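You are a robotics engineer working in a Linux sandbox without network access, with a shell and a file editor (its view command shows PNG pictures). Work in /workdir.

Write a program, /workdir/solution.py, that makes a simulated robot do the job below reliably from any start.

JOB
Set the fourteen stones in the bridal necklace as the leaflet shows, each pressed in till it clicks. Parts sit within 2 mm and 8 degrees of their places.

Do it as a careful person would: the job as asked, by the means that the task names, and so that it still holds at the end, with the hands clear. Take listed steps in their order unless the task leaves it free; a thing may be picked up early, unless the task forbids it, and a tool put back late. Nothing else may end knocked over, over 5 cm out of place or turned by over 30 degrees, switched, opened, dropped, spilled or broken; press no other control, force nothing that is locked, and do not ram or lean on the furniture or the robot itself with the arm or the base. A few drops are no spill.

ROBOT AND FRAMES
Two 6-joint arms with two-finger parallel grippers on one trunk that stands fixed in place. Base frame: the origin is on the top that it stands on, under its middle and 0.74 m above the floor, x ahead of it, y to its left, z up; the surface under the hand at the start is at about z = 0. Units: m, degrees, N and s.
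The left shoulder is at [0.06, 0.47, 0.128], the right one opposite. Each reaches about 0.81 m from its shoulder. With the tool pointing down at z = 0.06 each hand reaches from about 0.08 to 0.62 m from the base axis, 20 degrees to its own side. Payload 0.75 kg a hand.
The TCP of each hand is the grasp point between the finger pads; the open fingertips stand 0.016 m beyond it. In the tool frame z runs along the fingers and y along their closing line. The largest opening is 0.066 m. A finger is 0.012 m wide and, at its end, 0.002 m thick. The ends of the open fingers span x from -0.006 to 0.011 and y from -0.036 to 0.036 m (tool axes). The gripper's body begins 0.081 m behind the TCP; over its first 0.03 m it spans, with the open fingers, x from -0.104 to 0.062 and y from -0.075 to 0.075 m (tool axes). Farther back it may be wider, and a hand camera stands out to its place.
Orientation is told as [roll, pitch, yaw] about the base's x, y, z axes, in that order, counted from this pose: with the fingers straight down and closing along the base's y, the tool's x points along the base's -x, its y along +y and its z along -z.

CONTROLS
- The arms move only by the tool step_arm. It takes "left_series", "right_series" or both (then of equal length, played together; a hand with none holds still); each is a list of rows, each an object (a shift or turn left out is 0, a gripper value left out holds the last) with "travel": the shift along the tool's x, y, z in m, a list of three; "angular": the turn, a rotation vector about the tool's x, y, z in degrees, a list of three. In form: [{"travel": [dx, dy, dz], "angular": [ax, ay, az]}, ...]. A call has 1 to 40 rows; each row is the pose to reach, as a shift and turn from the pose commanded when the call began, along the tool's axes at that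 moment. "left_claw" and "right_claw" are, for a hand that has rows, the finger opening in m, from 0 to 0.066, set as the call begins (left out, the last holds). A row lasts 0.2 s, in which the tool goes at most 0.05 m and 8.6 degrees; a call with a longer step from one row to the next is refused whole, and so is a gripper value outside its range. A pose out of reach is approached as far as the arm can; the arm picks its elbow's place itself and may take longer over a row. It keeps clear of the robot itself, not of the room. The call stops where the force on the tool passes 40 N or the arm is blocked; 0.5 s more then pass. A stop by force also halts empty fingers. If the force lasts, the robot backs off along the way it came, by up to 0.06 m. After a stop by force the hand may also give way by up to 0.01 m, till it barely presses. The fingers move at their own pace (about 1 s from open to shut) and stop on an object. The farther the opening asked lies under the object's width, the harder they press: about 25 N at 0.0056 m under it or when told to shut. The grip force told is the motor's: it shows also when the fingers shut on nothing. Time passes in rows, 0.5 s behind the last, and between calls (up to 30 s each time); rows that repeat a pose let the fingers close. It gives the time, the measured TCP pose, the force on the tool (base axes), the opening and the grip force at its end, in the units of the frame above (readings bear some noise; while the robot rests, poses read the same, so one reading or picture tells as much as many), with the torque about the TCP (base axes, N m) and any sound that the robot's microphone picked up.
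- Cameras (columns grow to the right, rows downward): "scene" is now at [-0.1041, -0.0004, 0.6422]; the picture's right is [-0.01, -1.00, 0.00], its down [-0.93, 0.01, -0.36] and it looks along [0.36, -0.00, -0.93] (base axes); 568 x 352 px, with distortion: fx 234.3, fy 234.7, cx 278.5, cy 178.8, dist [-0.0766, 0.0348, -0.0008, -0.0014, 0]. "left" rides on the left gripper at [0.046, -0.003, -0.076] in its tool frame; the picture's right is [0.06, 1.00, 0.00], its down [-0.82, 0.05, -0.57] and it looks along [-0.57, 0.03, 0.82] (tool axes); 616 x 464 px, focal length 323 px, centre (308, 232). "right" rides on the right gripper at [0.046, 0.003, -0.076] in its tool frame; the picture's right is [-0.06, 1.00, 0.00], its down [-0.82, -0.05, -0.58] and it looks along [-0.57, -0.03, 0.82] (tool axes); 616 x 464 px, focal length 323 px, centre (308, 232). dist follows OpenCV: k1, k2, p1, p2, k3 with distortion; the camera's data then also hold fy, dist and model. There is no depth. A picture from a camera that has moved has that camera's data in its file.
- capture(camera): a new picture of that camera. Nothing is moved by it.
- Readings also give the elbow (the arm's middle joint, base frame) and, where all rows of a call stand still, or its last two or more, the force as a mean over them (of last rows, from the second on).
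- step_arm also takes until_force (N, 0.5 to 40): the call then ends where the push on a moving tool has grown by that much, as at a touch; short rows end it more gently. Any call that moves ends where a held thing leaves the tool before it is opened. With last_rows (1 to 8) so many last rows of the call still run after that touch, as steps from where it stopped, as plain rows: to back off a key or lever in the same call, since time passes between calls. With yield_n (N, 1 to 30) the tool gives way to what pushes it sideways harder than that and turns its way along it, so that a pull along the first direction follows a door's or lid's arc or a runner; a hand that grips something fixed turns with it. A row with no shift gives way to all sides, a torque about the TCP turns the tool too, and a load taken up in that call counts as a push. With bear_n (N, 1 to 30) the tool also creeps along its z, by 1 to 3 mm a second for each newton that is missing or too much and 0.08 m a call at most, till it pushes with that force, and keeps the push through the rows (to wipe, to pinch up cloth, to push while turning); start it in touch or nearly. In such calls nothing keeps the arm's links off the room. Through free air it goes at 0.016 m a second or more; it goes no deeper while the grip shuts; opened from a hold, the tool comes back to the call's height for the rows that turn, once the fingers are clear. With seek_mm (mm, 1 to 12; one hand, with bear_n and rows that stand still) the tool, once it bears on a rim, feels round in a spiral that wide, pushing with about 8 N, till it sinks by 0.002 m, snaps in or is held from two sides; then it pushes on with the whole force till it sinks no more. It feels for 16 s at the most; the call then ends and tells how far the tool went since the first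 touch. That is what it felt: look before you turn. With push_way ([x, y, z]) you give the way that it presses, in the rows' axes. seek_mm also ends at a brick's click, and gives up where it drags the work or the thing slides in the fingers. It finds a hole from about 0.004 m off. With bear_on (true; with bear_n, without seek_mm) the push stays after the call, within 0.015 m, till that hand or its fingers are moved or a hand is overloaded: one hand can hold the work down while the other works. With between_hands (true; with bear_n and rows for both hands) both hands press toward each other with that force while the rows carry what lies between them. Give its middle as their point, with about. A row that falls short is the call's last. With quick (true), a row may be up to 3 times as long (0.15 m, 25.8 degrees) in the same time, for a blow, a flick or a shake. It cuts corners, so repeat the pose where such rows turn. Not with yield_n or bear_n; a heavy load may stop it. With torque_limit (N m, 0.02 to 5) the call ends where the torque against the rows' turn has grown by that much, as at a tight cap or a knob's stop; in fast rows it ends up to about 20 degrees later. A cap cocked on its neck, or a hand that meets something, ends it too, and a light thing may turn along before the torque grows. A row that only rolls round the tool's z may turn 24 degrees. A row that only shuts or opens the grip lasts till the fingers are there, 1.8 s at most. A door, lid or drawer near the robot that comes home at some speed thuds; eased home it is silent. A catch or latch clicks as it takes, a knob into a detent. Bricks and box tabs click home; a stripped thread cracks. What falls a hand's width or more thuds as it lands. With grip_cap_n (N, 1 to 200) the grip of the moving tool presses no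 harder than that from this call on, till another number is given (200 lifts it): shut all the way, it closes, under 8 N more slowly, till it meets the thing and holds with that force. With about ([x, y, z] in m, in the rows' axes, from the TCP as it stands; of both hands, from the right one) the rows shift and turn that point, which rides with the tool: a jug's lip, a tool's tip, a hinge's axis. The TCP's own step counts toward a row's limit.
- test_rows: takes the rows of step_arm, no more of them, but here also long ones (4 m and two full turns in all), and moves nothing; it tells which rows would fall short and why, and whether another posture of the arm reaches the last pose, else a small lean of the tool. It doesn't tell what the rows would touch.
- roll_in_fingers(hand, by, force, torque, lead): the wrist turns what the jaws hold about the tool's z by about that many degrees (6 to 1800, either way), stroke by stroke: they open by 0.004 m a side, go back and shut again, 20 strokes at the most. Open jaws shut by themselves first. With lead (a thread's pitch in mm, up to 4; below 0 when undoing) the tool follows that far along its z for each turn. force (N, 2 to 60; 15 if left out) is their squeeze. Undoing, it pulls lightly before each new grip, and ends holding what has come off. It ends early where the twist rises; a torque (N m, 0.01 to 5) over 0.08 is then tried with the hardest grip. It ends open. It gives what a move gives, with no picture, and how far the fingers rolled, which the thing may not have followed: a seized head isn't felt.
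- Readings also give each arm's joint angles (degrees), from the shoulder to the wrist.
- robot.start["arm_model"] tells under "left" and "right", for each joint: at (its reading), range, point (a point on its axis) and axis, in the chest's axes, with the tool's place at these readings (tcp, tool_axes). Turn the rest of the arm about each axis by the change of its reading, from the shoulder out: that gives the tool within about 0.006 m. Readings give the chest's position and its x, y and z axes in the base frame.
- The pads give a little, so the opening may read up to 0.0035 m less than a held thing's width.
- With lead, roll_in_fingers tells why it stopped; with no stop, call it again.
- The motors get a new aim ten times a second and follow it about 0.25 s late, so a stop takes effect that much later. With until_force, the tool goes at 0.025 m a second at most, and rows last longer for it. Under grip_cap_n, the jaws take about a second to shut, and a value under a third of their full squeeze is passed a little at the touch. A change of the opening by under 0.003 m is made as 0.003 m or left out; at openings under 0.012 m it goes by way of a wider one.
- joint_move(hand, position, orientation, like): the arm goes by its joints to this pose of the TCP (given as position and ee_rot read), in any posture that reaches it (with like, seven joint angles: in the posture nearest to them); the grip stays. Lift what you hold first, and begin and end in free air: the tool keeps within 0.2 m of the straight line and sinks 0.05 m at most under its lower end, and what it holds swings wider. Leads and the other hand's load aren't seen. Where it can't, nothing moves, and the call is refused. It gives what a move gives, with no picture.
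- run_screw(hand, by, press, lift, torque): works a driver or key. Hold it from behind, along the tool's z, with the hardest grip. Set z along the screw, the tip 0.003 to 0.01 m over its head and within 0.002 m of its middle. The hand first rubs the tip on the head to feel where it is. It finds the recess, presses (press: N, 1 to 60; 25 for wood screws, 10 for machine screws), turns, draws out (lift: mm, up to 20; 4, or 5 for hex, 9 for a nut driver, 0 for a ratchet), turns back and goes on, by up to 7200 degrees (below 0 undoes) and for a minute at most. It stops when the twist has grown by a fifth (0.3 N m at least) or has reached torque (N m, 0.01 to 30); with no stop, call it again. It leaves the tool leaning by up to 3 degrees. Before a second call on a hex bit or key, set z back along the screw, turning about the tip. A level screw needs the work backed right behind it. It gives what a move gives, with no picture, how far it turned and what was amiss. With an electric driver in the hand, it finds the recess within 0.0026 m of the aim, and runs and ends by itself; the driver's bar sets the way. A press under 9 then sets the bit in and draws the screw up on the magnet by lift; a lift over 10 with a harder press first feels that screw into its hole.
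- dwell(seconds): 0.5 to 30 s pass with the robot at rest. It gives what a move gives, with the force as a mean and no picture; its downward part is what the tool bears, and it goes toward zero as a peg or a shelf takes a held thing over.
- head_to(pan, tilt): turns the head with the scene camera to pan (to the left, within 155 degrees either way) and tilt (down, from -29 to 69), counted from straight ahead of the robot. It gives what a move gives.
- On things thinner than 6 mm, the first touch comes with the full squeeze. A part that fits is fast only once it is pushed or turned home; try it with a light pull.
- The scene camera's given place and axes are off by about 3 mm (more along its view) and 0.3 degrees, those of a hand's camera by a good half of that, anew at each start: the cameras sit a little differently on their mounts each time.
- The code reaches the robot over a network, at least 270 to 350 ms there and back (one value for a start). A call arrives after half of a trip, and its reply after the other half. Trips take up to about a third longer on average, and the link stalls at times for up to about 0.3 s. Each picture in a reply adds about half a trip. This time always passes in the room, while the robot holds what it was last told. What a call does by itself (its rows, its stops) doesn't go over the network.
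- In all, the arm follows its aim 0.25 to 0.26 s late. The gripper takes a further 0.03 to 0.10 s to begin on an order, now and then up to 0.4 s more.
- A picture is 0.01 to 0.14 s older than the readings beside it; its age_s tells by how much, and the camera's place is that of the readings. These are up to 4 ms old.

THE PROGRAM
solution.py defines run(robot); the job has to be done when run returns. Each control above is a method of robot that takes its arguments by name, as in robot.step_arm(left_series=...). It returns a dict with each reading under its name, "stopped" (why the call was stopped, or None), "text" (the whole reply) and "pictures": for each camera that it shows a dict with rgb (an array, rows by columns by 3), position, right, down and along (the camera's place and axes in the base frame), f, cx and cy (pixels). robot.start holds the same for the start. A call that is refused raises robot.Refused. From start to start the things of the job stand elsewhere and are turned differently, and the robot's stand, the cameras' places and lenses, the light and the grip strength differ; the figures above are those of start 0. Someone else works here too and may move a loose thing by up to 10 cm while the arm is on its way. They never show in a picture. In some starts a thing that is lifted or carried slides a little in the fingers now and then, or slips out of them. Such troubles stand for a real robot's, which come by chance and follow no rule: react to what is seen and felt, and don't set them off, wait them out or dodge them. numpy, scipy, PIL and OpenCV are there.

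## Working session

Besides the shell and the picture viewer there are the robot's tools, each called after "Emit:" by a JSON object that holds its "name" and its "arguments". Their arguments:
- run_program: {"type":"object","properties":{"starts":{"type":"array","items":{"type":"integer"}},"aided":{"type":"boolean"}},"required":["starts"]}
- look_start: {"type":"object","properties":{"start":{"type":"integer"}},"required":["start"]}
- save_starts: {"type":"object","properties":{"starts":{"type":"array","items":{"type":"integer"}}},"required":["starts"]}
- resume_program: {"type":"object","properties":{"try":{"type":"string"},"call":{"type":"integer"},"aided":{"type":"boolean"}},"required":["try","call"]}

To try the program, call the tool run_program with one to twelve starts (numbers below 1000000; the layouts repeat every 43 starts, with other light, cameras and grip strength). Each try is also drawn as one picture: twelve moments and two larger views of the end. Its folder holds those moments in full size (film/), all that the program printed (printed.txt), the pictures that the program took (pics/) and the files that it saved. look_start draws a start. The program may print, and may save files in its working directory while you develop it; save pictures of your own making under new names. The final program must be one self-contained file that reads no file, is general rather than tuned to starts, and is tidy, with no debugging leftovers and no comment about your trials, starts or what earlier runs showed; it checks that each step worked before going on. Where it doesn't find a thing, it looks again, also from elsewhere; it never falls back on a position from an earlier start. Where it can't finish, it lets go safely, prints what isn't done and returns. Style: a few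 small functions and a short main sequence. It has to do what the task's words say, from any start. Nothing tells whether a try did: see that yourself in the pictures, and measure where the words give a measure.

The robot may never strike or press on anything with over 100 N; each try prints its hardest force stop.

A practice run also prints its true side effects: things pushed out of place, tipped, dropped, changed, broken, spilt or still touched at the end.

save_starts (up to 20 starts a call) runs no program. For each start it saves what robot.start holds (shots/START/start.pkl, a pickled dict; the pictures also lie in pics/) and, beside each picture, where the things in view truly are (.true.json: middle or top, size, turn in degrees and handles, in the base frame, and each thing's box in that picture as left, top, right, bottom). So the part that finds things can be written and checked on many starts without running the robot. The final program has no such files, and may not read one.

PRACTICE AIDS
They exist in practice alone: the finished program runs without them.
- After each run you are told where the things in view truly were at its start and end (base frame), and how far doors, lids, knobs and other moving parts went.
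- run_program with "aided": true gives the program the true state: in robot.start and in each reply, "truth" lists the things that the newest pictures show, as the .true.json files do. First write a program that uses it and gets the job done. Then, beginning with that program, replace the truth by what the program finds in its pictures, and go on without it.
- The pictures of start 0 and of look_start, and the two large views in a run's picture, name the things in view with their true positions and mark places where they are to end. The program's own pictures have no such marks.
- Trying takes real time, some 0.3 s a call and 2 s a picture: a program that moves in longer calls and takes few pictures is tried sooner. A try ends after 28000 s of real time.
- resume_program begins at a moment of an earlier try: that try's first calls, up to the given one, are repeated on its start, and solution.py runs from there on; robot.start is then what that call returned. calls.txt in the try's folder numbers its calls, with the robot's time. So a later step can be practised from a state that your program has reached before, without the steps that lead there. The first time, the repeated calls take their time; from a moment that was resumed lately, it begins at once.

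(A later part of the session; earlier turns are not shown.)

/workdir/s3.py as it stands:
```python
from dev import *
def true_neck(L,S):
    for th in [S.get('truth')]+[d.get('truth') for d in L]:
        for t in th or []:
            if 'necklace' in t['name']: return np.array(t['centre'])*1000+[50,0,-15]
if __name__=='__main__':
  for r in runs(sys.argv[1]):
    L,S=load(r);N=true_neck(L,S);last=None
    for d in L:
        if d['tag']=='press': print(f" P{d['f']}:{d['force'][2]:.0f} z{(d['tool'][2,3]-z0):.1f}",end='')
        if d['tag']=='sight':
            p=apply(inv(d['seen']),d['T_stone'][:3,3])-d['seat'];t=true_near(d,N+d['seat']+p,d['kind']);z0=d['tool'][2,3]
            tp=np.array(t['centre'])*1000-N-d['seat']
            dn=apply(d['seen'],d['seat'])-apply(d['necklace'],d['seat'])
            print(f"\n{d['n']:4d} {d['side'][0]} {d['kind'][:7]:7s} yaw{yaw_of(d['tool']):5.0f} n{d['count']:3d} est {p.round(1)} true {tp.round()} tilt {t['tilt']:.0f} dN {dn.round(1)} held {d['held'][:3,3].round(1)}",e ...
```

```bash
cd /workdir && cat src/e_stone.py
```

```text
# ---------------------------------------------------------------- seeing stones

TABLE, DARK, GOLD, RED, BLUE, GREEN, PINK, WHITE = range(8)
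# A score for each colour, from log(red / green), log(blue / green), log(brightness) and 1, relative to the table's.
COLOUR_SCORES = np.float32([[-32.3, -5.3, -.1, 8.6], [1.7, 14.2, -7, 1.8], [15.9, -24.8, 3.2, -3.6], [29.1, -6.7, 3, -7.4],
                            [-8.5, 29.1, -7.3, -4.7], [-38.3, -18.2, -2.5, -.1], [18.9, 16.6, 2.8, .4], [13.5, -5.1, 7.8, 5]])
HALF_HEIGHT = 6.25


class Kind:
    """A sort of stone: points on its gold collet and on its crown, from its middle, x along its length."""

    def __init__(self, name, colour, edge, symmetry):
        ring = lambda scale, z: np.c_[edge * scale, np.full(len(edge), z)]
        self.name, self.colour, self.turns = name, colour, np.arange(0, 360, symmetry)
        self.collet = np.r_[ring(.93, -HALF_HEIGHT), ring(1, -5.5), ring(1, 2.5)]
        self.crown = np.r_[ring(.92, 2.5), ring(.69 if symmetry == 90 else .81, 4.6), ring(.5, HALF_HEIGHT)]
        self.body = np.r_[self.collet, self.crown]
        self.waist = np.array([edge[abs(edge[:, 1]) > edge[:, 1].max() - .3, 0].mean(), 0, -1.5])


CIRCLE = polar(1, np.arange(0, 360, 15))
BLUE_SQUARE = Kind('blue square', BLUE, 7 * CIRCLE / abs(CIRCLE).max(1)[:, None], 90)
GREEN_SQUARE = Kind('green square', GREEN, 7 * CIRCLE / abs(CIRCLE).max(1)[:, None], 90)
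PINK_ROUND = Kind('pink round', PINK, 7 * CIRCLE, 15)
PEARL = Kind('pearl', WHITE, 7 * CIRCLE, 15)
PEAR = Kind('green pear', GREEN, CIRCLE * [15, 10] * (1 - .33 * CIRCLE[:, :1] * [0, 1]), 360)
OVAL = Kind('red oval', RED, CIRCLE * [10.5, 7], 180)
KINDS = [BLUE_SQUARE, GREEN_SQUARE, PINK_ROUND, PEARL, PEAR, OVAL]
UPRIGHT = Rotation.from_euler('ZYZ', box([0], [0], range(0, 360, 15)), degrees=True).as_matrix()
TILTED = Rotation.from_euler('ZYZ', np.r_[box(range(0, 360, 30), [90, 130], [0, 90, 180, 270]),
                                          box(range(0, 360, 90), [25], range(0, 360, 30)),
                                          box([0], [180], range(0, 360, 30))], degrees=True).as_matrix()


def colour_chances(rgb):
    red, green, blue = np.moveaxis(np.log(np.float32(rgb) + .08), -1, 0)
    return softmax(np.stack([red - green, blue - green, (red + green + blue) / 3, 0 * red + 1], -1) @ COLOUR_SCORES.T, -1)


class Patch:
    """The part of a view round one stone, in which poses of that stone are scored."""

    def __init__(self, view, middle, on_gold=False, at_seat=False):
        self.view, self.eye, self.on_gold, self.at_seat = view, view.T[:3, 3], on_gold, at_seat
        self.scale = view.f / ((middle - self.eye) @ view.T[:3, 2])
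        half = int(32 * self.scale) + 2
        self.corner = np.round(view.project(middle)) - half
        uv = self.corner + np.mgrid[:2 * half, :2 * half].T
        seen = sample(view.seen | at_seat, uv)
        self.chances = colour_chances(sample(view.rgb, uv) / view.white) * seen[..., None]

    def at(self, X):
        """The colour chances where these points appear; all zero where they are hidden."""
        uv = (self.view.project(X) - self.corner)[None]
        return np.concatenate([sample(self.chances[..., k:k + 4].copy(), uv)[0] for k in (0, 4)], 1)

    def scorer(self, kind):
        """A function that gives for each pose the area (mm2) that agrees with it, less the area that doesn't."""
        table, dark, gold = np.moveaxis(self.chances[..., :3], 2, 0)
        own = self.chances[..., kind.colour]
        collet = gold - table - .4 * dark - self.on_gold
        crown = .3 + .7 * own - 1.3 * gold if self.at_seat else own - table - dark - (.3 + .5 * self.on_gold) * gold
        running = running_sums(np.dstack([collet, crown - collet]))

        def score(shifts, turns):
            low, high = (self.view.project(placed(X, shifts, turns)) - self.corner for X in (kind.collet, kind.crown))
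            whole = hull_sums(running, np.concatenate([low, high], 1))
            from_above = ((self.eye - shifts) * turns[:, :, 2]).sum(1) > 0
            part = hull_sums(running, np.where(from_above[:, None, None], high, low))[:, 1]
            return (whole[:, 0] + np.where(from_above, part, whole[:, 1] - part)) / self.scale ** 2
        return score

    def resting(self, kind, through, turns, level):
        """Middles on the rays through these points, for stones so turned whose foot is at level."""
        rays = through - self.eye
        return self.eye + rays * ((level - (turns[:, 2] @ kind.body.T).min(1) - self.eye[2]) / rays[..., 2])[:, None]

    def refine(self, kind, T, level, may_tilt, rounds=12):
        """The best pose near T with the foot at level, and its score."""
        scorer = self.scorer(kind)

        def poses(x):
            turns = rot(x[:, 2:]) @ T[:3, :3]
            return self.resting(kind, T[:3, 3] + x[:, :3] * [1, 1, 0], turns, level), turns

        x, score = search(lambda x: scorer(*poses(x)), np.zeros(5), [1.5, 1.5, 10 * may_tilt, 10 * may_tilt, 9], rounds, 56)
        return pose(*(part[0] for part in poses(x[None]))), score

    def outline(self, kind, T, margin=0):
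        """The stone's pixels, grown by margin (mm)."""
        mask = np.zeros(self.chances.shape[:2], np.uint8)
        corners = self.view.project(apply(T, kind.collet.tolist() + kind.crown.tolist())) - self.corner
        cv2.fillConvexPoly(mask, cv2.convexHull(np.int32(corners + .5)), 1)
        return cv2.distanceTransform(1 - mask, cv2.DIST_L2, 3) <= margin * self.scale


class Stone:
    """A loose stone: the sort and pose that fit the blob at a spot of a view best."""

    def __init__(self, view, spot, room, rounds=12):
        level, self.on_gold = room.level(spot)
        patch = Patch(view, spot, self.on_gold)
        table, dark = patch.at(spot * [1, 1, 0] + np.c_[15 * CIRCLE, [level] * 24])[:, :2].sum(0) + .01
        self.level = level or 6. * (dark > table)
        spot = view.on_level(view.project(spot), self.level + 7)
        fits = []
        for kind, turns in itertools.product(KINDS, (UPRIGHT, TILTED)):
            if kind.colour == WHITE or patch.chances[..., kind.colour].max() > .5 or turns is TILTED:
                shifts = patch.resting(kind, spot, turns, self.level)
                scores = patch.scorer(kind)(shifts, turns)
                fits += [(scores[k], kind, pose(shifts[k], turns[k])) for k in np.argsort(-scores)[:1 + (turns is TILTED)]]
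        fits.sort(key=lambda fit: -fit[0])
        seeds = [fit for fit in fits if tilt_of(fit[2]) < 1][:2] + [fit for fit in fits if tilt_of(fit[2]) > 1][:3]
        fits = [(*patch.refine(kind, T, self.level, tilt_of(T) > 1, rounds), kind) for _, kind, T in seeds]
        self.T, score, self.kind = max(fits, key=lambda fit: fit[1] * (1.06 + .2 * self.on_gold if tilt_of(fit[0]) < 1 else 1))
        self.judge(patch, score)
        self.sure = self.quality > .42 and self.crown_seen > 35

    def judge(self, patch, score):
        """Notes how well the picture bears the pose out, and what lies round the stone."""
        inside = patch.outline(self.kind, self.T)
        band = patch.outline(self.kind, self.T, 3.5) & ~patch.outline(self.kind, self.T, 1.2)
        around = patch.chances[band].sum(0) / (band.sum() + 1)
        self.patch, self.crown_seen = patch, patch.chances[inside][:, self.kind.colour].sum() / patch.scale ** 2
        self.quality = score * patch.scale ** 2 / (inside.sum() + 1) * (1 + self.on_gold / 2) - around[GOLD + self.on_gold:].sum()
        self.on_even_ground = not self.on_gold and around[:2].max() > .85 * around.sum()

    def follow(self, view, level):
        """Finds the stone again in a closer view, on ground of this height."""
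        patch, self.level = Patch(view, self.place, self.on_gold), level
        self.T, score = patch.refine(self.kind, self.T, level, False)
        self.judge(patch, score)
        if self.quality < .05:
            raise Setback(f'the {self.kind.name} is not where it was')

    @property
    def place(self):
        return self.T[:3, 3]


def find_spots(view, room):
    """Where this view shows a blob of a stone's colour and size, wholly in sight."""
    uv = np.mgrid[:view.rgb.shape[1], :view.rgb.shape[0]].T
    X, on_pad = view.on_level(uv, 9), view.on_level(uv, 13)
    area = (((X - view.T[:3, 3]) @ view.T[:3, 2]) / view.f) ** 2
    colours = colour_chances(view.rgb / view.white).argmax(2) * (room.may_hold_stones(view, X) & (view.seen > 0))
    near_pad, near_gold = room.level(on_pad, 8)
    colours[(colours == GOLD) & (near_gold | (near_pad > 0) & (room.level(on_pad, -8)[0] == 0))] = DARK
    clear = cv2.erode(view.seen, np.ones((5, 5)), borderValue=0)
    spots = []
    for colour in (RED, BLUE, GREEN, PINK, WHITE, GOLD):
        labels = cv2.connectedComponents(cv2.morphologyEx(np.uint8(colours == colour), cv2.MORPH_OPEN, np.ones((3, 3))))[1]
        areas = np.bincount(labels.ravel(), area.ravel())
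        for k in np.flatnonzero((areas > 40) & (areas < 800)):
            blob = labels == k
            spot = X[blob].mean(0)
            if k and clear[blob].all() and all(norm(spot - other) > 14 for other in spots):
                spots.append(X[blob | (colours == GOLD) & (norm(X - spot, axis=2) < 13)].mean(0))
    return [view.on_level(view.project(spot), room.level(spot)[0] + 9) for spot in spots]
```

```bash
cd /workdir && cat src/f_hand.py
```

```text
# ---------------------------------------------------------------- handling stones

ON_RIM, IN_SEAT, CLICKED = 24, 22, 20  # heights of a stone's middle
EMPTY, LOOSE, SHAKEN, FIRM = range(4)  # states of a seat; a shaken stone was firm, but may have come loose
LEANS = (0, 15, -15, 30, -30, 38, -45)
RANDOM = np.random.default_rng(0)


def inspect(arm, stone, room):
    """The stone as seen from close by, from several sides if need be; None if it is not there."""
    yaw, sightings = yaw_of(arm.tool()), []
    for tried, (turn, lean) in enumerate(((0, 0), (180, -30), (90, -30), (-90, -30), (0, -30))):
        view = arm.look_at(stone.place, [2.5, 0, 75], yaw + turn, lean)
        spots = [spot for spot in find_spots(view, room) if norm(spot - stone.place) < 18] if view else []
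        if spots:
            sightings.append(Stone(view, min(spots, key=lambda spot: norm(spot - stone.place)), room))
            log('inspect', arm, view=view, stone=sightings[-1]) #DEBUG
            if sum(seen.sure for seen in sightings) > stone.on_gold:
                return sightings[-1]
        elif tried and not sightings:
            break
    sightings = [seen for seen in sightings if seen.quality > .55 and not seen.on_gold]
    return max(sightings, key=lambda seen: seen.quality * (10 + seen.crown_seen)) if len(sightings) > 1 else None


def grasp_at(stone, yaw, lean, gap):
    """The tool round the stone's collet, with the fingertips this far above the ground."""
    tool = tool_pose(apply(stone.T, stone.kind.waist), yaw, lean) @ pose(-PINCH)
    return raised(tool, stone.level + gap - tip_height(tool))


def finger_room(stone, yaw, width):
    """The share of the ground under the open fingers that is taken up by something else."""
    sides = np.outer([-1, 1], width / 2 + np.array([3, 6, 9, 12])).ravel()
    X = apply(pose([*stone.place[:2], stone.level], rot([0, 0, yaw])), box([-7, 0, 7], sides, [0]))
    patch = stone.patch
    behind = sample(np.float32(patch.outline(stone.kind, stone.T, 1)), (patch.view.project(X) - patch.corner)[None])[0]
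    return (patch.at(X)[:, 1 + (stone.level > 0) + stone.on_gold:].sum(1) * (1 - behind)).mean()


def grasps(arm, stone, for_setting, whim):
    """Ways to take the stone, best first: yaw, lean, width, and whether it can go straight into a seat so."""
    level = tilt_of(stone.T) < 1 and (stone.on_even_ground or stone.level == PAD_TOP)
    side = stone.T[:3, 0] if abs(stone.T[2, 0]) < abs(stone.T[2, 1]) else stone.T[:3, 1]
    yaws = np.degrees(np.arctan2(side[1], side[0])) + np.arange(0, 360, 15)
    widths = np.ptp(apply(stone.T, stone.kind.body)[:, :2] @ polar(1, 90 - yaws).T, axis=0)
    options = []
    for yaw, width in zip(yaws, widths):
        askew = (width - widths.min()) * (tilt_of(stone.T) < 45 or tilt_of(stone.T) > 160)
        cost = 40 * finger_room(stone, yaw, width) + askew + abs(wrapped(yaw - yaw_of(arm.tool()))) / 200
        cost += whim * RANDOM.random()
        for lean in LEANS:
            held = inv(tool_pose([0, 0, 0], yaw, lean)) @ stone.T
            tilt_left = min(tilt_of(tool_pose([0, 0, 0], 0, other) @ held) for other in LEANS)
            fit = for_setting and level and lean == 0 and askew < .15
            options.append((cost + .1 * abs(lean) + .2 * tilt_left - 3 * fit, yaw, lean, width, fit))
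    return [option[1:] for option in sorted(options)]


def pick(arm, stone, for_setting, whim):
    """Takes the stone; tells whether it is held so that it can go into a seat."""
    for yaw, lean, width, fit in grasps(arm, stone, for_setting, whim):
        if arm.approach(grasp_at(stone, yaw, lean, 0), width + 17):
            break
    else:
        raise Setback(f'the {stone.kind.name} is out of reach')
    rise = (np.ptp(apply(stone.T, stone.kind.body)[:, 2]) + 8) / np.cos(np.radians(lean))
    turn = yaw - yaw_of(stone.T)
    aim = lambda gap: grasp_at(stone, yaw_of(stone.T) + turn if fit and len(stone.kind.turns) < 5 else yaw, lean, gap)
    arm.land(backed(aim(0), rise))
    view = arm.look()
    stone.follow(view, stone.level)
    log('hover', arm, view=view, stone=stone, fit=fit, lean=lean) #DEBUG
    arm.touch(aim(0), rise)
    level0 = stone.level #DEBUG
    if tip_height(arm.tool()) > stone.level + 9:
        raise Setback('a finger came down on something')
    view = arm.look()
    stone.follow(view, tip_height(arm.tool()))
    log('tap', arm, view=view, stone=stone, dz=stone.level - level0) #DEBUG
    grasp = aim(5.2 if fit else 2)
    for _ in range(3):
        arm.land(grasp, rise)
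        tool = arm.tool()
        if norm(apply(inv(grasp), tool[:3, 3]) / [2.5, 4, 1]) < 1:
            break
    arm.grip(0)
    log('shut', arm, goal=grasp, before=tool, width=width) #DEBUG
    if arm.opening < 8:
        arm.grip(width + 17)
        raise Setback(f'the fingers missed the {stone.kind.name}')
    arm.stone, arm.held = stone, pose(apply(inv(tool), stone.place) * [1, 0, 1], (inv(grasp) @ stone.T)[:3, :3])
    print(f'  pick {arm.side[0]} {stone.kind.name} at {stone.place.round()} tilt {tilt_of(stone.T):.0f} q {stone.quality:.2f} fit {int(fit)} lean {lean} dz {stone.level - level0:.1f} open {arm.opening - width:.1f} held {arm.held[:3, 3].round(1)}') if VERBOSE else 0 #DEBUG
    return fit and abs(arm.opening + 1.2 - width) < 1.8


def set_down(arm, spots):
    """Stands the held stone on the first spot that suits, as upright as the wrist allows."""
    options = [(10 * rank + .2 * tilt_of(tool_pose(spot, yaw, lean) @ arm.held) + .1 * abs(lean)
                + abs(wrapped(yaw - yaw_of(arm.tool()))) / 200, rank, yaw, lean)
               for rank, spot in enumerate(spots) for yaw in range(0, 360, 15) for lean in LEANS]
    stone = arm.stone
    for _, rank, yaw, lean in sorted(options):
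        goal = tool_pose(spots[rank], yaw, lean) @ pose(-arm.held[:3, 3])
        goal = raised(goal, spots[rank][2] - min(tip_height(goal), apply(goal @ arm.held, stone.kind.body)[:, 2].min()))
        if arm.approach(goal):
            arm.land(raised(goal, 12))
            arm.touch(goal)
            arm.push(0)
            stone.T, stone.on_gold = pose(spots[rank] + [0, 0, HALF_HEIGHT]), False
            log('down', arm, goal=goal) #DEBUG
            print(f'  down {arm.side} at {spots[rank].round()} lean {lean}') if VERBOSE else 0 #DEBUG
            arm.let_go()
            return
    raise Setback('there is no place to set the stone down')


def sight(arm, seat, necklace, height, spread):
    """The necklace's pose, and how far the stone is off its seat, if its middle is at this height."""
    view = arm.look()
    seen, count = track_necklace(view, necklace, [8, 6, 4, 3, 2], [spread, spread / 3])
    wider = track_necklace(view, necklace, [25, 20, 15, 10, 8, 6, 4, 3, 2], [8, 2.])
    necklace, count = wider if wider[1] > 1.3 * count + 5 else (seen, count)
    guess = arm.tool() @ arm.held if arm.stone else necklace @ pose(seat.place + [0, 0, height])
    patch = Patch(view, guess[:3, 3], at_seat=True)
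    T, score = patch.refine(seat.kind, guess, apply(necklace, seat.place)[2] + height - HALF_HEIGHT, False)
    log('sight', arm, view=view, seen=necklace, count=count, wide=necklace is wider[0], T_stone=T, score=score, guess=guess, seat=seat.place, kind=seat.kind.name, clicked=arm.clicked, height=height) #DEBUG
    there = (1 - patch.chances[..., GOLD])[patch.outline(seat.kind, T)].sum() > 25 * patch.scale ** 2
    if count < 15 or arm.stone and not there:
        raise Setback(f'the {seat.kind.name} or its seat is not to be seen')
    if arm.stone:
        held = inv(arm.tool()) @ T
        arm.held = pose(held[:3, 3], (held if seat.kind in (OVAL, PEAR) else arm.held)[:3, :3])
    return necklace, norm((apply(inv(necklace), T[:3, 3]) - seat.place)[:2]) if there else np.inf


def lower_into(arm, seat):
    """Tries the held stone on its seat till it sinks in or clicks."""
    aim = lambda turn, shift: necklace @ pose(seat.place + shift, rot([0, 0, turn])) @ inv(arm.held)
    height = lambda: (arm.tool() @ arm.held)[2, 3]
    necklace = arm.necklace
    turns = sorted(seat.kind.turns, key=lambda turn: abs(wrapped(yaw_of(aim(turn, 0)) - yaw_of(arm.tool()))))
    turn = next((turn for turn in turns if arm.approach(aim(turn, [0, 0, IN_SEAT]))), None)
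    if turn is None:
        raise Setback(f'the seat of the {seat.kind.name} is out of reach')
    arm.land(aim(turn, [0, 0, 42]))
    necklace, _ = sight(arm, seat, necklace, height(), 3)
    sideways = (inv(necklace) @ aim(turn, 0))[:3, 1] * [1, 1, 0]
    for aside in np.array([4, 5, 7, 9]) * (1 if sideways @ seat.place > 0 else -1):  # to feel how high the rim is
        arm.touch(aim(turn, aside * sideways + [0, 0, ON_RIM]), rise=12)
        if arm.clicked:
            return
        necklace, miss = sight(arm, seat, necklace, ON_RIM, 1)
        NOTE.append(f'{miss:.1f}') #DEBUG
        if miss > 2.2:
            break
    rim = height()
    for attempt in range(10):
        goal = aim(turn, [*RANDOM.normal(0, .1 * attempt, 2), 0])
        arm.land(raised(goal, rim - 4 - (goal @ arm.held)[2, 3]), rise=16, contact=True)
        if arm.clicked:
            return
        sunk = rim - height()
        necklace, miss = sight(arm, seat, necklace, ON_RIM - np.clip(sunk, 0, 2), .7)
        NOTE.append(f'{-sunk:.1f}/{miss:.1f}') #DEBUG
        if sunk > 1.2 and miss < 2.2:
            return
        rim = height() if miss > 2.2 else max(height(), rim)
    raise Setback(f'the {seat.kind.name} does not go into its seat')


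def insert(arm, seat):
    """Puts the held stone into its seat, presses it as far as the grip allows, and lets go."""
    arm.clicked = False
    try:
        lower_into(arm, seat)
        arm.press([12, 18])
    except Setback:
        if not arm.clicked:  # a stone that has clicked must not be lifted again
            raise
    finally: print(f'  insert {arm.side[0]} {seat.kind.name} {seat.place[:2].round()}', *NOTE, arm.clicked); NOTE.clear() #DEBUG
    seat.arm, seat.state = arm, FIRM if arm.clicked else LOOSE
    arm.let_go()
    seat.state = FIRM if arm.clicked else LOOSE


def press_home(arm, seat):
    """Presses on the stone in a seat with the shut fingertips till it clicks; tells whether it is in the seat."""
    aim = lambda yaw: tool_pose(apply(necklace, seat.place + [0, 0, IN_SEAT + HALF_HEIGHT]), yaw) @ pose(-TIPS.mean(0))
    necklace, arm.clicked = arm.necklace, False
    yaw = next((yaw for yaw in yaw_of(arm.tool()) + np.array([0, 45, -45, 90, -90, 180]) if arm.approach(aim(yaw), 32)), None)
    if yaw is None:
        raise Setback(f'the seat of the {seat.kind.name} is out of reach')
    arm.land(raised(aim(yaw), 12))
    necklace, miss = sight(arm, seat, necklace, IN_SEAT, 3)
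    NOTE.append(f'{miss:.1f}') #DEBUG
    if miss < 3:
        arm.grip(0)
        for allowed in (2, 2, 3, 4):
            if not arm.clicked:
                arm.touch(aim(yaw), rise=12)
                NOTE.append(f'{(inv(aim(yaw)) @ arm.tool())[:3, 3].round(1)}') #DEBUG
                arm.press([12, 18, 24, 30] * int(norm((arm.tool() - aim(yaw))[:2, 3]) < allowed))
        arm.withdraw()
    print(f'  press {arm.side[0]} {seat.kind.name}', *NOTE, arm.clicked); NOTE.clear() #DEBUG
    return miss < 2
```

```bash
cd /workdir && cat src/dbg.py src/g_job.py; cat ed.py dev.py
```

```text
import pickle, time, copy #DEBUG
np.set_printoptions(precision=2, suppress=True, linewidth=200) #DEBUG
LOG, VERBOSE = [], True #DEBUG
import builtins #DEBUG
NOTES, SPY, NOTE = [], [], [] #DEBUG
def print(*a): NOTES.append(f'{SPY[0].n:5d} ' + ' '.join(map(str, a))) #DEBUG
class Spy: #DEBUG
    def __init__(s, robot): s.robot, s.start, s.Refused, s.last, s.cap, s.n, s.pics = robot, robot.start, robot.Refused, robot.start, None, 0, 0; SPY.append(s) #DEBUG
    def __getattr__(s, name): #DEBUG
        def call(**kw): #DEBUG
            r = getattr(s.robot, name)(**kw); s.n += 1 #DEBUG
            if name == 'capture': s.cap = r; s.pics += 1 #DEBUG
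            elif name != 'test_rows': s.last = r #DEBUG
            elif 'every row' not in r['text']: LOG.append(dict(tag='refused', n=s.n, text=r['text'])) #DEBUG
            if r.get('stopped') or r.get('heard') and 'snap' not in str(r['heard']) or name == 'step_arm' and 'out of reach' in r['text']: print('   call', s.n, name, r['text'].split('\n')[-1][:150], r.get('heard') or '') #DEBUG
            if name == 'step_arm': side = 'left' if 'left_series' in kw else 'right'; LOG.append(dict(tag='step', n=s.n, side=side, p=np.array(r[side + '_position']) * 1000, rot=r[side + '_ee_rot'], F=r[side + '_ft_force'], o=r[side + '_opening'] * 1000, j=r[side + '_joint angles'], stopped=r['stopped'])) #DEBUG
            if r.get('heard'): LOG.append(dict(tag='heard', n=s.n, name=name, heard=r['heard'])) #DEBUG
            return r #DEBUG
        return call #DEBUG
def plain(s): return dict(kind=s.kind.name, T=s.T.copy(), level=s.level, quality=s.quality, crown_seen=s.crown_seen, sure=s.sure, even=s.on_even_ground, on_gold=s.on_gold) #DEBUG
def log(tag, arm, view=None, **kw): #DEBUG
    if 'stone' in kw: kw['stone'] = plain(kw['stone']) #DEBUG
    if 'stones' in kw: kw['stones'] = [plain(s) for s in kw['stones']] #DEBUG
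    d = dict(tag=tag, side=arm.side, q=arm.q.copy(), command=arm.command.copy(), lag=arm.lag.copy(), offset=arm.offset.copy(), mount=arm.mount.copy(), tool=arm.tool(), opening=arm.opening, force=arm.robot.last[arm.side + '_ft_force'], n=arm.robot.n, time=arm.robot.last['time'], necklace=arm.necklace, held=arm.held, room=(arm.room.necklace, arm.room.leaflet), cpu=time.process_time(), **kw) #DEBUG
    if view is not None: #DEBUG
        p = dict(next(iter(arm.robot.cap['pictures'].values()))); p['rgb'] = arm.robot.pics #DEBUG
        d.update(pic=p, T=view.T.copy(), white=view.white, truth=arm.robot.cap.get('truth')) #DEBUG
    LOG.append(d) #DEBUG
def dump(robot): #DEBUG
    print('calls', robot.n, 'pics', robot.pics, 'cpu', round(time.process_time())) #DEBUG
    open('notes.txt', 'w').write('\n'.join(NOTES) + '\n') #DEBUG
    builtins.print(NOTES[-2], '|', sum('Trying' in n for n in NOTES), 'setbacks', sum('SLIP' in n for n in NOTES), 'slips', sum('  press ' in n for n in NOTES), 'presses', sum('pop' in n for n in NOTES), 'pops') #DEBUG
    pickle.dump((LOG, {k: v for k, v in robot.start.items() if k != 'pictures'}), open('log.pk', 'wb')) #DEBUG


# ---------------------------------------------------------------- the job

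SPARE = np.array([[-138, 75, PAD_TOP], [-138, -75, PAD_TOP], [-112, 103, PAD_TOP], [-112, -103, PAD_TOP],
                  [0, 0, PAD_TOP], [40, 95, PAD_TOP], [40, -95, PAD_TOP]])  # bare places on the pad
PATIENCE = 80  # actions for one stone


class Seat:
    def __init__(self, kind, radius, angle):
        self.kind, self.place, self.state, self.arm = kind, np.r_[polar(radius, angle), 0], EMPTY, None


def leaflet_steps():
    seats = lambda kind, radius, *angles: [Seat(kind, radius, angle) for angle in angles]
    return [seats(BLUE_SQUARE, 73, -52, 52) + seats(GREEN_SQUARE, 73, 0),
            seats(PINK_ROUND, 107, -39, 39) + seats(PEARL, 73, -78, -26, 26, 78),
            seats(PEAR, 138.2, 0) + seats(OVAL, 107, -65, -13, 13, 65)]


class Job:
    """What is known of the stones, and the choice of what to do next."""

    def __init__(self, robot):
        self.robot, self.room, self.steps = robot, Room(), leaflet_steps()
        self.arms = [Arm(robot, side, self.room) for side in ('left', 'right')]
        self.room.bases, self.seats = [arm.base for arm in self.arms], sum(self.steps, [])
        self.arm, self.stones, self.unseen, self.lost = self.arms[0], [], [], []
        self.rounds = self.setbacks = 0

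    def prepare(self):
        """Finds the necklace and calibrates both arms on it; tells whether that worked."""
        for arm in self.arms:
            arm.park()
        for pan, tilt in ((0, 58), (0, 66), (15, 52), (-15, 52)):
            self.robot.head_to(pan=pan, tilt=tilt)
            if self.room.see(View(self.robot.capture(camera='scene')['pictures']['scene'])):
                for arm in self.arms:
                    arm.necklace = self.room.necklace
                return all(calibrate(self.use(arm)) for arm in self.arms)
        return False

    def use(self, arm):
        if arm is not self.arm and not self.arm.park():
            raise Setback('the other arm cannot make way')
        self.arm, self.room.necklace = arm, arm.necklace
        return arm

    def nearest_arm(self, place):
        return min(self.arms, key=lambda arm: arm.distance(place))

    def search(self, target):
        """Looks at a place from high up and notes the stones round it."""
        arm = self.use(self.nearest_arm(target))
        view = arm.look_at(target, [-50, 0, 260], 110 * (self.rounds - 1))
        filled = [apply(arm.necklace, seat.place) for seat in self.seats if seat.state != EMPTY]
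        for spot in find_spots(view, self.room) if view else []:
            known = [stone for stone in self.stones if norm(stone.place - spot) < 15]
            if not any(stone.sure for stone in known) and all(norm((place - spot)[:2]) > 15 for place in filled):
                best = max(known + [Stone(view, spot, self.room, rounds=5)], key=lambda stone: stone.quality)
                self.stones = [stone for stone in self.stones if stone not in known] + [best] * int(best.quality > .15)
        log('search', arm, view=view, stones=self.stones) #DEBUG

    def begin_round(self):
        """Forgets the stones, so that the whole table is searched, each time from another side."""
        self.stones, self.rounds = [], self.rounds + 1
        print('  round', self.rounds) if self.rounds > 1 else 0 #DEBUG
        self.unseen = [self.room.necklace[:3, 3] + [x, side * y, 0] for side in (self.arm.sign, -self.arm.sign)
                       for x, y in ((-100, 120), (-250, 100), (-220, 290), (-70, 370), (100, 330), (60, 160))]

    def handle(self, stone, seats):
        """Sets the stone if it can be; else it ends upright on the pad, where both arms reach it."""
        near = lambda arm, stone: [seat for seat in seats if seat.kind is stone.kind
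                                   and arm.distance(apply(arm.necklace, seat.place)) < REACH]
        arm = min(self.arms, key=lambda arm: arm.distance(stone.place)
                  - 500 * bool(arm.distance(stone.place) < REACH - 8 and near(arm, stone)))
        seen = inspect(self.use(arm), stone, self.room)
        self.stones.remove(stone)
        if seen is None:
            print('  gone', stone.kind.name, stone.place.round(), round(stone.quality, 2)) #DEBUG
            self.lost += [stone.place * [1, 1, 0]] * int(stone.sure)
            return
        self.stones.append(seen)
        if (seen.sure or tilt_of(seen.T) < 45) and all(seat.kind is not seen.kind for seat in seats):
            seen.sure = True
            return
        if pick(arm, seen, bool(near(arm, seen)), min(2 * self.setbacks, 6)):
            seat = max(near(arm, seen), key=lambda seat: seat.place[1] * arm.sign)
            self.stones.remove(seen)
            self.lost.append(apply(arm.necklace, seat.place))
            insert(arm, seat)
            self.lost = []

    def secure(self, seat):
        """Presses home a stone that may be loose in its seat; one that won't click has to be set anew."""
        arm = self.use(seat.arm)
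        in_seat = press_home(arm, seat)
        seat.state = FIRM if arm.clicked or in_seat and seat.state == SHAKEN else EMPTY
        if seat.state == EMPTY:
            self.lost.append(apply(arm.necklace, seat.place))
            raise Setback(f'the {seat.kind.name} did not click')

    def put_aside(self):
        """Frees the hand: the stone goes on the pad, or is looked for if it has slipped out."""
        arm, stone = self.arm, self.arm.stone
        self.stones = [other for other in self.stones if other is not stone]
        arm.grip(0)
        if arm.opening < 8:
            arm.stone = None
            self.lost.append(arm.tool()[:3, 3] * [1, 1, 0])
            print('  SLIP', stone.kind.name, arm.tool()[:3, 3].round()) #DEBUG
            return
        spots = [spot for spot in apply(arm.necklace, SPARE) if all(norm(other.place - spot) > 34 for other in self.stones)]
        spots.sort(key=lambda spot: max(arm.distance(spot) for arm in self.arms))
        set_down(arm, spots + [np.r_[stone.place[:2], stone.level]])
        self.stones.insert(0, stone)

    def advance(self):
        """Does the next thing that the leaflet's first unfinished step needs."""
        loose = [seat for seat in self.seats if seat.state in (LOOSE, SHAKEN)]
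        step = next((step for step in self.steps if any(seat.state == EMPTY for seat in step)), [])
        seats = [seat for seat in step if seat.state == EMPTY]
        wanted = [stone for stone in self.stones if stone.sure and any(seat.kind is stone.kind for seat in seats)]
        doubtful = [stone for stone in self.stones if not stone.sure]
        if self.arm.stone:
            self.put_aside()
        elif loose:
            self.secure(min(loose, key=lambda seat: seat.state))
        elif self.lost:
            self.search(self.lost.pop())
        elif wanted:
            self.handle(wanted[0], seats)
        elif self.unseen:
            self.search(self.unseen.pop(0))
        elif doubtful:
            self.handle(max(doubtful, key=lambda stone: stone.quality), seats)
        else:
            self.begin_round()

    def firm_seats(self):
        """How many stones have clicked, and have not been near a sound of coming loose since."""
        for pop, seat in itertools.product(self.room.pops, self.seats):
            if seat.state == FIRM and norm((apply(self.room.necklace, seat.place) - pop)[:2]) < 42:
                seat.state = SHAKEN
        self.room.pops = []
        return sum(seat.state == FIRM for seat in self.seats)

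    def work(self):
        """Goes on till all stones are set, or till it has got no farther for a long time."""
        most, patience = 0, PATIENCE
        while patience and self.firm_seats() < len(self.seats):
            try:
                self.advance()
            except Setback as setback:
                self.setbacks += 1
                print(f'Trying again: {setback}.')
            patience -= 1
            if self.firm_seats() > most:
                most, patience, self.setbacks = self.firm_seats(), PATIENCE, 0

    def finish(self):
        """Frees the hand, takes the arms away and tells what is left to do."""
        for _ in range(3):
            try:
                if self.arm.stone:
                    self.put_aside()
                self.arm.park()
            except Setback:
                pass
        missing = [seat.kind.name for seat in self.seats if seat.state != FIRM]
        print('Not set: ' + ', '.join(missing) if missing else 'All fourteen stones are set.')


def run(robot):
    robot = Spy(robot) #DEBUG
    job = Job(robot)
    try:
        if job.prepare():
            job.work()
    finally:
        job.finish()
        dump(robot) #DEBUG
def sub(f,*pairs):
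    s=open('/workdir/src/'+f).read()
    for a,b in zip(pairs[::2],pairs[1::2]):
        assert a in s,(f,a[:60])
        s=s.replace(a,b)
    open('/workdir/src/'+f,'w').write(s)
def cut(f,start,end,new):
    s=open('/workdir/src/'+f).read();i=s.index(start);j=s.index(end,i) if end else len(s)
    open('/workdir/src/'+f,'w').write(s[:i]+new+s[j:])
import pickle,numpy as np,cv2,time,glob,sys,os
for f in ('a_geo','b_arm','c_room','d_neck','e_stone','f_hand'):
    exec(compile(open(f'/workdir/src/{f}.py').read(),f,'exec'))
def log(*a,**k): pass
from mont import mont
np.set_printoptions(precision=2,suppress=True,linewidth=200)
KIND={k.name:k for k in KINDS}
NAME={'blue square stone':'blue square','green square stone':'green square','pink round stone':'pink round','white pearl stone':'pearl','green pear stone':'green pear','red oval stone':'red oval'}
def load(name):
    f=glob.glob(f'/workdir/runs/{name}/log.pk')[0];L,S=pickle.load(open(f,'rb'))
    files=sorted([p for p in glob.glob(os.path.dirname(f)+'/pics/*.png') if not os.path.basename(p).startswith('000_')],key=lambda p:int(os.path.basename(p).split('_')[0]))
    for d in L:
        d['run']=name
        if 'pic' in d and isinstance(d['pic']['rgb'],int): d['file']=files[d['pic']['rgb']-1]
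    return L,S
def runs(pat): return sorted(os.path.basename(os.path.dirname(f)) for p in pat.split(',') for f in glob.glob(f'/workdir/runs/{p}*/log.pk'))
def logs(pat,*tags): return [d for r in runs(pat) for d in load(r)[0] if not tags or d['tag'] in tags]
def view_of(d):
    p=dict(d['pic']);p['rgb']=cv2.imread(d['file'])[...,::-1] if 'file' in d else cv2.imdecode(p['rgb'],1);v=View(p,d['T']);v.white=d.get('white')
    if 'dist' not in p:
        for side in (-1, 1):
            outline = v.project((FINGER + [0, d['opening'] / 2, 0]) * [1, side, 1], d['mount'])
            cv2.fillConvexPoly(v.seen, cv2.convexHull(np.int32(outline)), 0)
    return v
def room_of(d):
    R=Room();R.necklace,R.leaflet=d['room'];return R
def bgr(v): return np.uint8(np.clip(v.rgb,0,255))[...,::-1].copy()
def dots(im,uv,c=(0,0,255)):
    for u in np.reshape(uv,(-1,2)): cv2.circle(im,(int(round(u[0])),int(round(u[1]))),1,c,-1)
RUNS=['017_start0','017_start21','017_start37','017_start2','017_start32','017_start74','016_start14','016_start31']
def crop(v,X,half=22,size=140,im=None):
    u=v.project(X);r=half*v.f/((X-v.T[:3,3])@v.T[:3,2]);s=size/2/r
    M=np.array([[s,0,size/2-s*u[0]],[0,s,size/2-s*u[1]]])
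    return cv2.warpAffine(bgr(v) if im is None else im,M,(size,size),flags=cv2.INTER_CUBIC),M
def drawn(v,kind,T,half=20,size=130,parts=(0,1)):
    im,M=crop(v,T[:3,3],half,size)
    for k in parts:
        X,c=((kind.collet,(255,255,0)),(kind.crown,(255,255,255)))[k]
        cv2.polylines(im,[cv2.convexHull(np.int32((v.project(apply(T,X))@M[:,:2].T+M[:,2])*16))],True,c,1,cv2.LINE_AA,4)
    return im
def true_near(d,p,name=None):
    th=[t for t in d.get('truth') or [] if 'stone' in t['name'] and (name is None or NAME[t['name']]==name)]
    if not th: return None
    return min(th,key=lambda t:norm(np.array(t['centre'])*1000-p))
class FakeRobot:
    def __init__(s,S):
        s.start=dict(S);s.start['pictures']={k:dict(position=[0,0,0],right=[1,0,0],down=[0,1,0],along=[0,0,1]) for k in('left','right')}
def arm_of(S,d):
    room=room_of(d);arms=[Arm(FakeRobot(S),s,room) for s in('left','right')];room.bases=[a.base for a in arms]
    room.side_wall=room.necklace[1,3]-600
    a=arms[d['side']=='right'];a.q,a.command,a.lag,a.offset,a.mount,a.necklace,a.held,a.opening=[d[k] for k in('q','command','lag','offset','mount','necklace','held','opening')]
    return a
def desc(T):
    yaw=yaw_of(T);l=turn_of(inv(tool_pose([0,0,0],yaw))@T)
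    return f"{T[:3,3].round()} yaw {yaw:.0f} lean {l[1]:.0f}"
```

```bash
cd /workdir && cat tr.py; ls runs | tail -12; uniq -f1 runs/021_start32/notes.txt | head -40; python tr.py 021_start32 128 180 j
```

```text
from dev import *
from s3 import true_neck
r,a,b=sys.argv[1],int(sys.argv[2]),int(sys.argv[3])
L,S=load(r);N=true_neck(L,S)
for d in L:
    if a<=d['n']<=b:
        s=f"{d['n']} {d['tag']:7s}"
        if d['tag']=='step': print(s,d['side'][0],d['p'].round(1),d['rot'],'F',d['F'],f"o {d['o']:.1f}",d['j'] if len(sys.argv)>4 else '',d['stopped'] or '');continue
        if d['tag'] in('heard','refused'): print(s,str(d.get('heard') or d['text'][-120:]));continue
        s+=' '+desc(d['tool'])+f" lag {d['lag'].round(1)}"
        if d['tag']=='sight':
            p=apply(inv(d['seen']),d['T_stone'][:3,3])-d['seat'];t=true_near(d,N+d['seat']+p,d['kind'])
            s+=f" n{d['count']} w{int(d['wide'])} est {p.round(1)} true {(np.array(t['centre'])*1000-N-d['seat']).round() if t else ''} t{t['tilt'] if t else ''} dN {(apply(d['seen'],d['seat'])-apply(d['necklace'],d['seat'])).round(1)} held {d['held'][:3,3].round(1)}"
        if 'stone' in d:
            st=d['stone'];t=true_near(d,st['T'][:3,3])
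            s+=f" {st['kind']} {st['T'][:3,3].round()} t{tilt_of(st['T']):.0f} q{st['quality']:.2f} c{st['crown_seen']:.0f} lv{st['level']:.0f}"+(f" | {NAME[t['name']]} {np.array(t['centre'])*1000} t{t['tilt']}" if t else '')
        print(s)
019_start32
019_start37
019_start5
020_start21
021_start0
021_start1
021_start14
021_start2
021_start21
021_start32
021_start37
021_start5
   30 cal left 7 [ 0.4  0.5 -0.9 -1.8  1.3 -0.3  0.5 -1.  -1.4 -1.5  3.1  0.1] 2.5
   56 cal right 7 [-0.4 -0.6  0.6  0.9 -0.7  3.   0.   0.1 -1.7 -0.   0.7 -0.3] 3.2
   86   pick r green square at [ 425. -202.    6.] tilt 0 q 0.53 fit 0 lean -15 dz 0.2 open -0.8 held [ 5. -0. 16.]
   96   down right at [237.  45.  12.] lean -15
  114   pick l green square at [238.  49.  18.] tilt 0 q 0.70 fit 1 lean 0 dz 0.2 open -0.8 held [ 1.6 -0.  16.4]
  131   insert l green square [-73.   0.] 0.5 4.1 -2.4/0.9 True
  167   pick l blue square at [357. 363.   6.] tilt 0 q 0.75 fit 0 lean 0 dz 0.1 open -0.8 held [ 1.2 -0.  13.1]
  177   down left at [235.  46.  12.] lean 0
  192   pick l blue square at [237.  48.  19.] tilt 0 q 0.63 fit 1 lean 0 dz 0.3 open -0.8 held [ 2.  -0.  15.5]
  226   insert l blue square [-45.  58.] 1.5 3.1 0.0/2.9 4.5/5.4 9.0/10.0 16.1/16.1 23.6/20.7 23.7/20.8 23.3/20.7 22.0/21.1 21.5/22.2 18.9/22.4 False
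  226 Trying again: the blue square does not go into its seat.
  236 Trying again: no ground was felt.
  954 Not set: blue square, blue square, pink round, pink round, pearl, pearl, pearl, pearl, green pear, red oval, red oval, red oval, red oval
  954 calls 954 pics 56 cpu 26
128 step    l [302.6 -30.6  37.9] [-1.5, 1.0, 1.0] F [1.0, -2.7, 7.0] o 13.2 [63.6, 46.3, 0.0, 54.2, 1.6, 78.6, 64.2] 
129 sight   [304. -28.  37.] yaw -0 lean -0 lag [ 0.   0.   0.7 -0.1 -0.1 -0.6] n174 w0 est [ 0.7 -0.5 22. ] true [ 1.  0. 21.] t1 dN [ 0.9  1.2 -0.6] held [ 2.4  0.1 16. ]
130 step    l [302.5 -30.4  36.7] [-1.5, 1.0, 1.0] F [-0.2, 1.1, 12.7] o 13.2 [63.6, 46.3, 0.0, 54.4, 1.6, 78.4, 64.2] 
130 heard   snap
130 press   [304. -28.  36.] yaw -0 lean -0 lag [ 0.   0.   0.7 -0.1 -0.1 -0.6]
131 step    l [302.5 -30.5  36.8] [-1.5, 1.0, 1.0] F [-1.9, 1.1, 2.9] o 13.2 [63.6, 46.3, 0.0, 54.4, 1.6, 78.4, 64.2] 
132 step    l [302.1 -29.5  33.3] [-1.4, 1.1, 1.0] F [1.5, -1.6, 0.1] o 30.2 [63.6, 46.3, 0.0, 55.0, 1.6, 77.9, 64.2] 
133 step    l [300.  -25.3  63.6] [0.2, 1.8, 0.8] F [0.2, 0.0, -1.9] o 30.2 [63.6, 45.4, 0.0, 51.0, 1.6, 84.6, 64.2] 
135 step    l [305.1 404.2 189.2] [-2.7, 0.1, 1.2] F [3.1, -1.4, 0.4] o 66.0 [12.9, -19.8, 0.0, 117.8, 2.7, 81.5, 13.7] 
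137 step    r [ 384.2 -193.7  255.9] [-0.7, 0.3, 3.3] F [-3.3, -2.9, -2.5] o 66.0 [40.6, 14.5, 0.0, 65.5, -0.3, 100.6, 37.2] 
138 search  [ 384. -194.  257.] yaw 0 lean 0 lag [-0.3 -0.2  0.6  0.4 -0.6 -0.3]
140 step    r [ 312.1 -409.2  197.5] [-0.2, 0.7, 3.4] F [1.8, 1.4, 0.9] o 66.0 [13.6, -18.0, 0.0, 114.6, -0.1, 84.1, 10.2] 
142 step    l [221.2  92.4 254.3] [-1.5, 1.3, 0.5] F [-1.5, 3.4, -1.4] o 66.0 [66.0, 9.9, 0.0, 72.2, 1.8, 97.0, 66.7] 
143 search  [224.  94. 255.] yaw 0 lean 0 lag [ 0.   0.   0.7 -0.1 -0.1 -0.6]
145 step    l [ 70.1  68.5 250.3] [-0.6, 1.0, 0.2] F [0.3, 0.3, 0.1] o 66.0 [88.0, 8.2, 0.0, 75.5, 1.1, 95.8, 88.3] 
146 search  [ 73.  69. 251.] yaw -0 lean -1 lag [ 0.   0.   0.7 -0.1 -0.1 -0.6]
148 step    l [ 96.7 256.  252.7] [-1.4, 1.1, 0.6] F [-0.7, -1.4, 1.8] o 66.0 [79.0, -27.4, 0.0, 111.6, 1.4, 94.7, 79.7] 
149 search  [101. 258. 255.] yaw 0 lean -0 lag [ 0.   0.   0.7 -0.1 -0.1 -0.6]
151 step    l [244.7 338.6 247.6] [-2.1, 1.0, 0.8] F [-1.5, 0.4, -1.7] o 66.0 [33.4, -25.2, 0.0, 110.9, 2.3, 94.0, 34.4] 
152 search  [247. 343. 250.] yaw 0 lean 1 lag [ 0.   0.   0.7 -0.1 -0.1 -0.6]
154 step    l [358.1 355.6  90. ] [-2.5, -0.2, 1.6] F [-1.0, -0.6, 1.4] o 66.0 [19.5, -1.8, 0.0, 119.7, 2.6, 61.0, 19.8] 
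155 inspect [359. 358.  91.] yaw 0 lean 0 lag [ 0.   0.   0.7 -0.1 -0.1 -0.6] blue square [358. 363.   6.] t0 q0.61 c155 lv0 | blue square [357. 362.   6.] t0
157 step    l [361.7 356.   74.6] [-2.6, 0.7, 32.9] F [0.3, -0.4, 1.2] o 31.0 [19.3, -0.1, 0.0, 120.9, 2.6, 57.6, 50.8] 
159 step    l [362.2 355.9  46.4] [-2.7, 0.8, 33.9] F [-0.1, -0.8, 1.6] o 31.0 [19.3, 3.1, 0.0, 123.4, 2.9, 51.9, 51.4] 
160 hover   [363. 358.  47.] yaw 32 lean 0 lag [-0.2  0.6  1.9 -1.1 -0.7  0.3] blue square [357. 363.   6.] t0 q0.72 c158 lv0 | blue square [357. 362.   6.] t0
161 step    l [357.1 362.3  20.4] [-1.4, 0.6, 34.9] F [-0.1, -0.1, 2.2] o 31.0 [19.1, 5.9, 0.0, 126.0, 1.8, 47.4, 52.7] 
162 step    l [356.4 362.4  17.1] [-1.3, 0.7, 34.9] F [0.1, -0.7, 1.3] o 31.0 [19.1, 6.3, 0.0, 126.3, 1.8, 46.8, 52.7] 
163 step    l [356.6 362.1  16.7] [-1.4, 0.7, 34.9] F [-5.1, 0.5, 12.3] o 30.2 [19.1, 6.3, 0.0, 126.3, 1.9, 46.7, 52.7] 
164 tap     [358. 364.  17.] yaw 33 lean 0 lag [-0.3  0.7  1.8 -1.1 -0.7 -0. ] blue square [357. 363.   6.] t0 q0.75 c147 lv0 | blue square [357. 362.   6.] t0
165 step    l [357.7 362.1  20.1] [-1.3, 0.7, 34.5] F [0.4, 0.0, 1.7] o 31.0 [19.1, 6.2, 0.0, 125.7, 1.9, 47.6, 52.3] 
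166 step    l [355.9 363.9  19. ] [-1.5, 0.7, 34.7] F [0.8, -1.4, 2.0] o 31.0 [18.8, 5.8, 0.0, 126.4, 2.0, 47.0, 52.1] 
167 step    l [356.2 364.1  18.5] [-1.5, 0.6, 34.7] F [0.6, -0.6, 2.4] o 13.2 [18.8, 5.9, 0.0, 126.5, 1.9, 46.8, 52.1] 
167 shut    [357. 366.  19.] yaw 33 lean 0 lag [-0.3  1.   1.8 -1.4 -1.1  0.2]
168 step    l [356.2 364.1  18.5] [-1.5, 0.6, 34.7] F [1.3, 0.4, 2.1] o 13.2 [18.8, 5.9, 0.0, 126.5, 1.9, 46.8, 52.1] 
169 step    l [351.7 365.6  57.4] [-0.2, 1.6, 34.4] F [0.3, 0.2, -2.5] o 13.2 [18.8, 1.2, 0.0, 123.3, 1.7, 56.5, 52.1] 
171 step    l [246.5  52.   75.4] [0.0, -0.3, 31.6] F [-1.7, 3.2, 0.1] o 13.2 [66.1, 23.9, 0.0, 86.2, -0.3, 69.9, 97.7] 
173 step    l [244.7  47.5  40.3] [-0.4, -0.4, 31.9] F [-0.6, -1.1, 1.4] o 13.2 [66.6, 26.9, 0.0, 88.4, -0.5, 64.4, 98.6] 
174 step    l [235.1  47.9  34. ] [-0.6, 1.4, 31.2] F [0.5, -1.2, 1.5] o 13.2 [66.9, 26.5, 0.0, 90.6, 1.6, 62.1, 97.3] 
175 step    l [235.2  47.7  31.1] [-0.7, 1.4, 31.2] F [-0.1, 2.0, 7.8] o 13.2 [66.9, 26.7, 0.0, 90.8, 1.6, 61.7, 97.3] 
176 step    l [235.3  47.5  31. ] [-0.9, 1.5, 31.1] F [-2.2, 3.0, 16.0] o 13.2 [66.8, 26.6, 0.0, 91.0, 1.6, 61.3, 97.1] 
177 step    l [235.4  47.5  31.1] [-1.0, 1.5, 31.1] F [-0.6, 0.9, 3.2] o 13.2 [66.8, 26.6, 0.0, 91.0, 1.6, 61.3, 97.1] 
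177 down    [237.  49.  31.] yaw 30 lean -0 lag [ 0.3  0.2  2.5  0.7 -1.3 -0.3]
178 step    l [235.7  48.2  30.6] [-0.9, 1.4, 31.0] F [1.0, -0.3, 0.6] o 30.2 [66.8, 26.6, 0.0, 91.1, 1.5, 61.2, 97.1] 
179 step    l [234.3  51.4  64. ] [1.1, 1.1, 30.9] F [-0.1, -0.3, -1.7] o 30.2 [66.8, 24.5, 0.0, 87.6, 1.4, 68.8, 97.1] 
```

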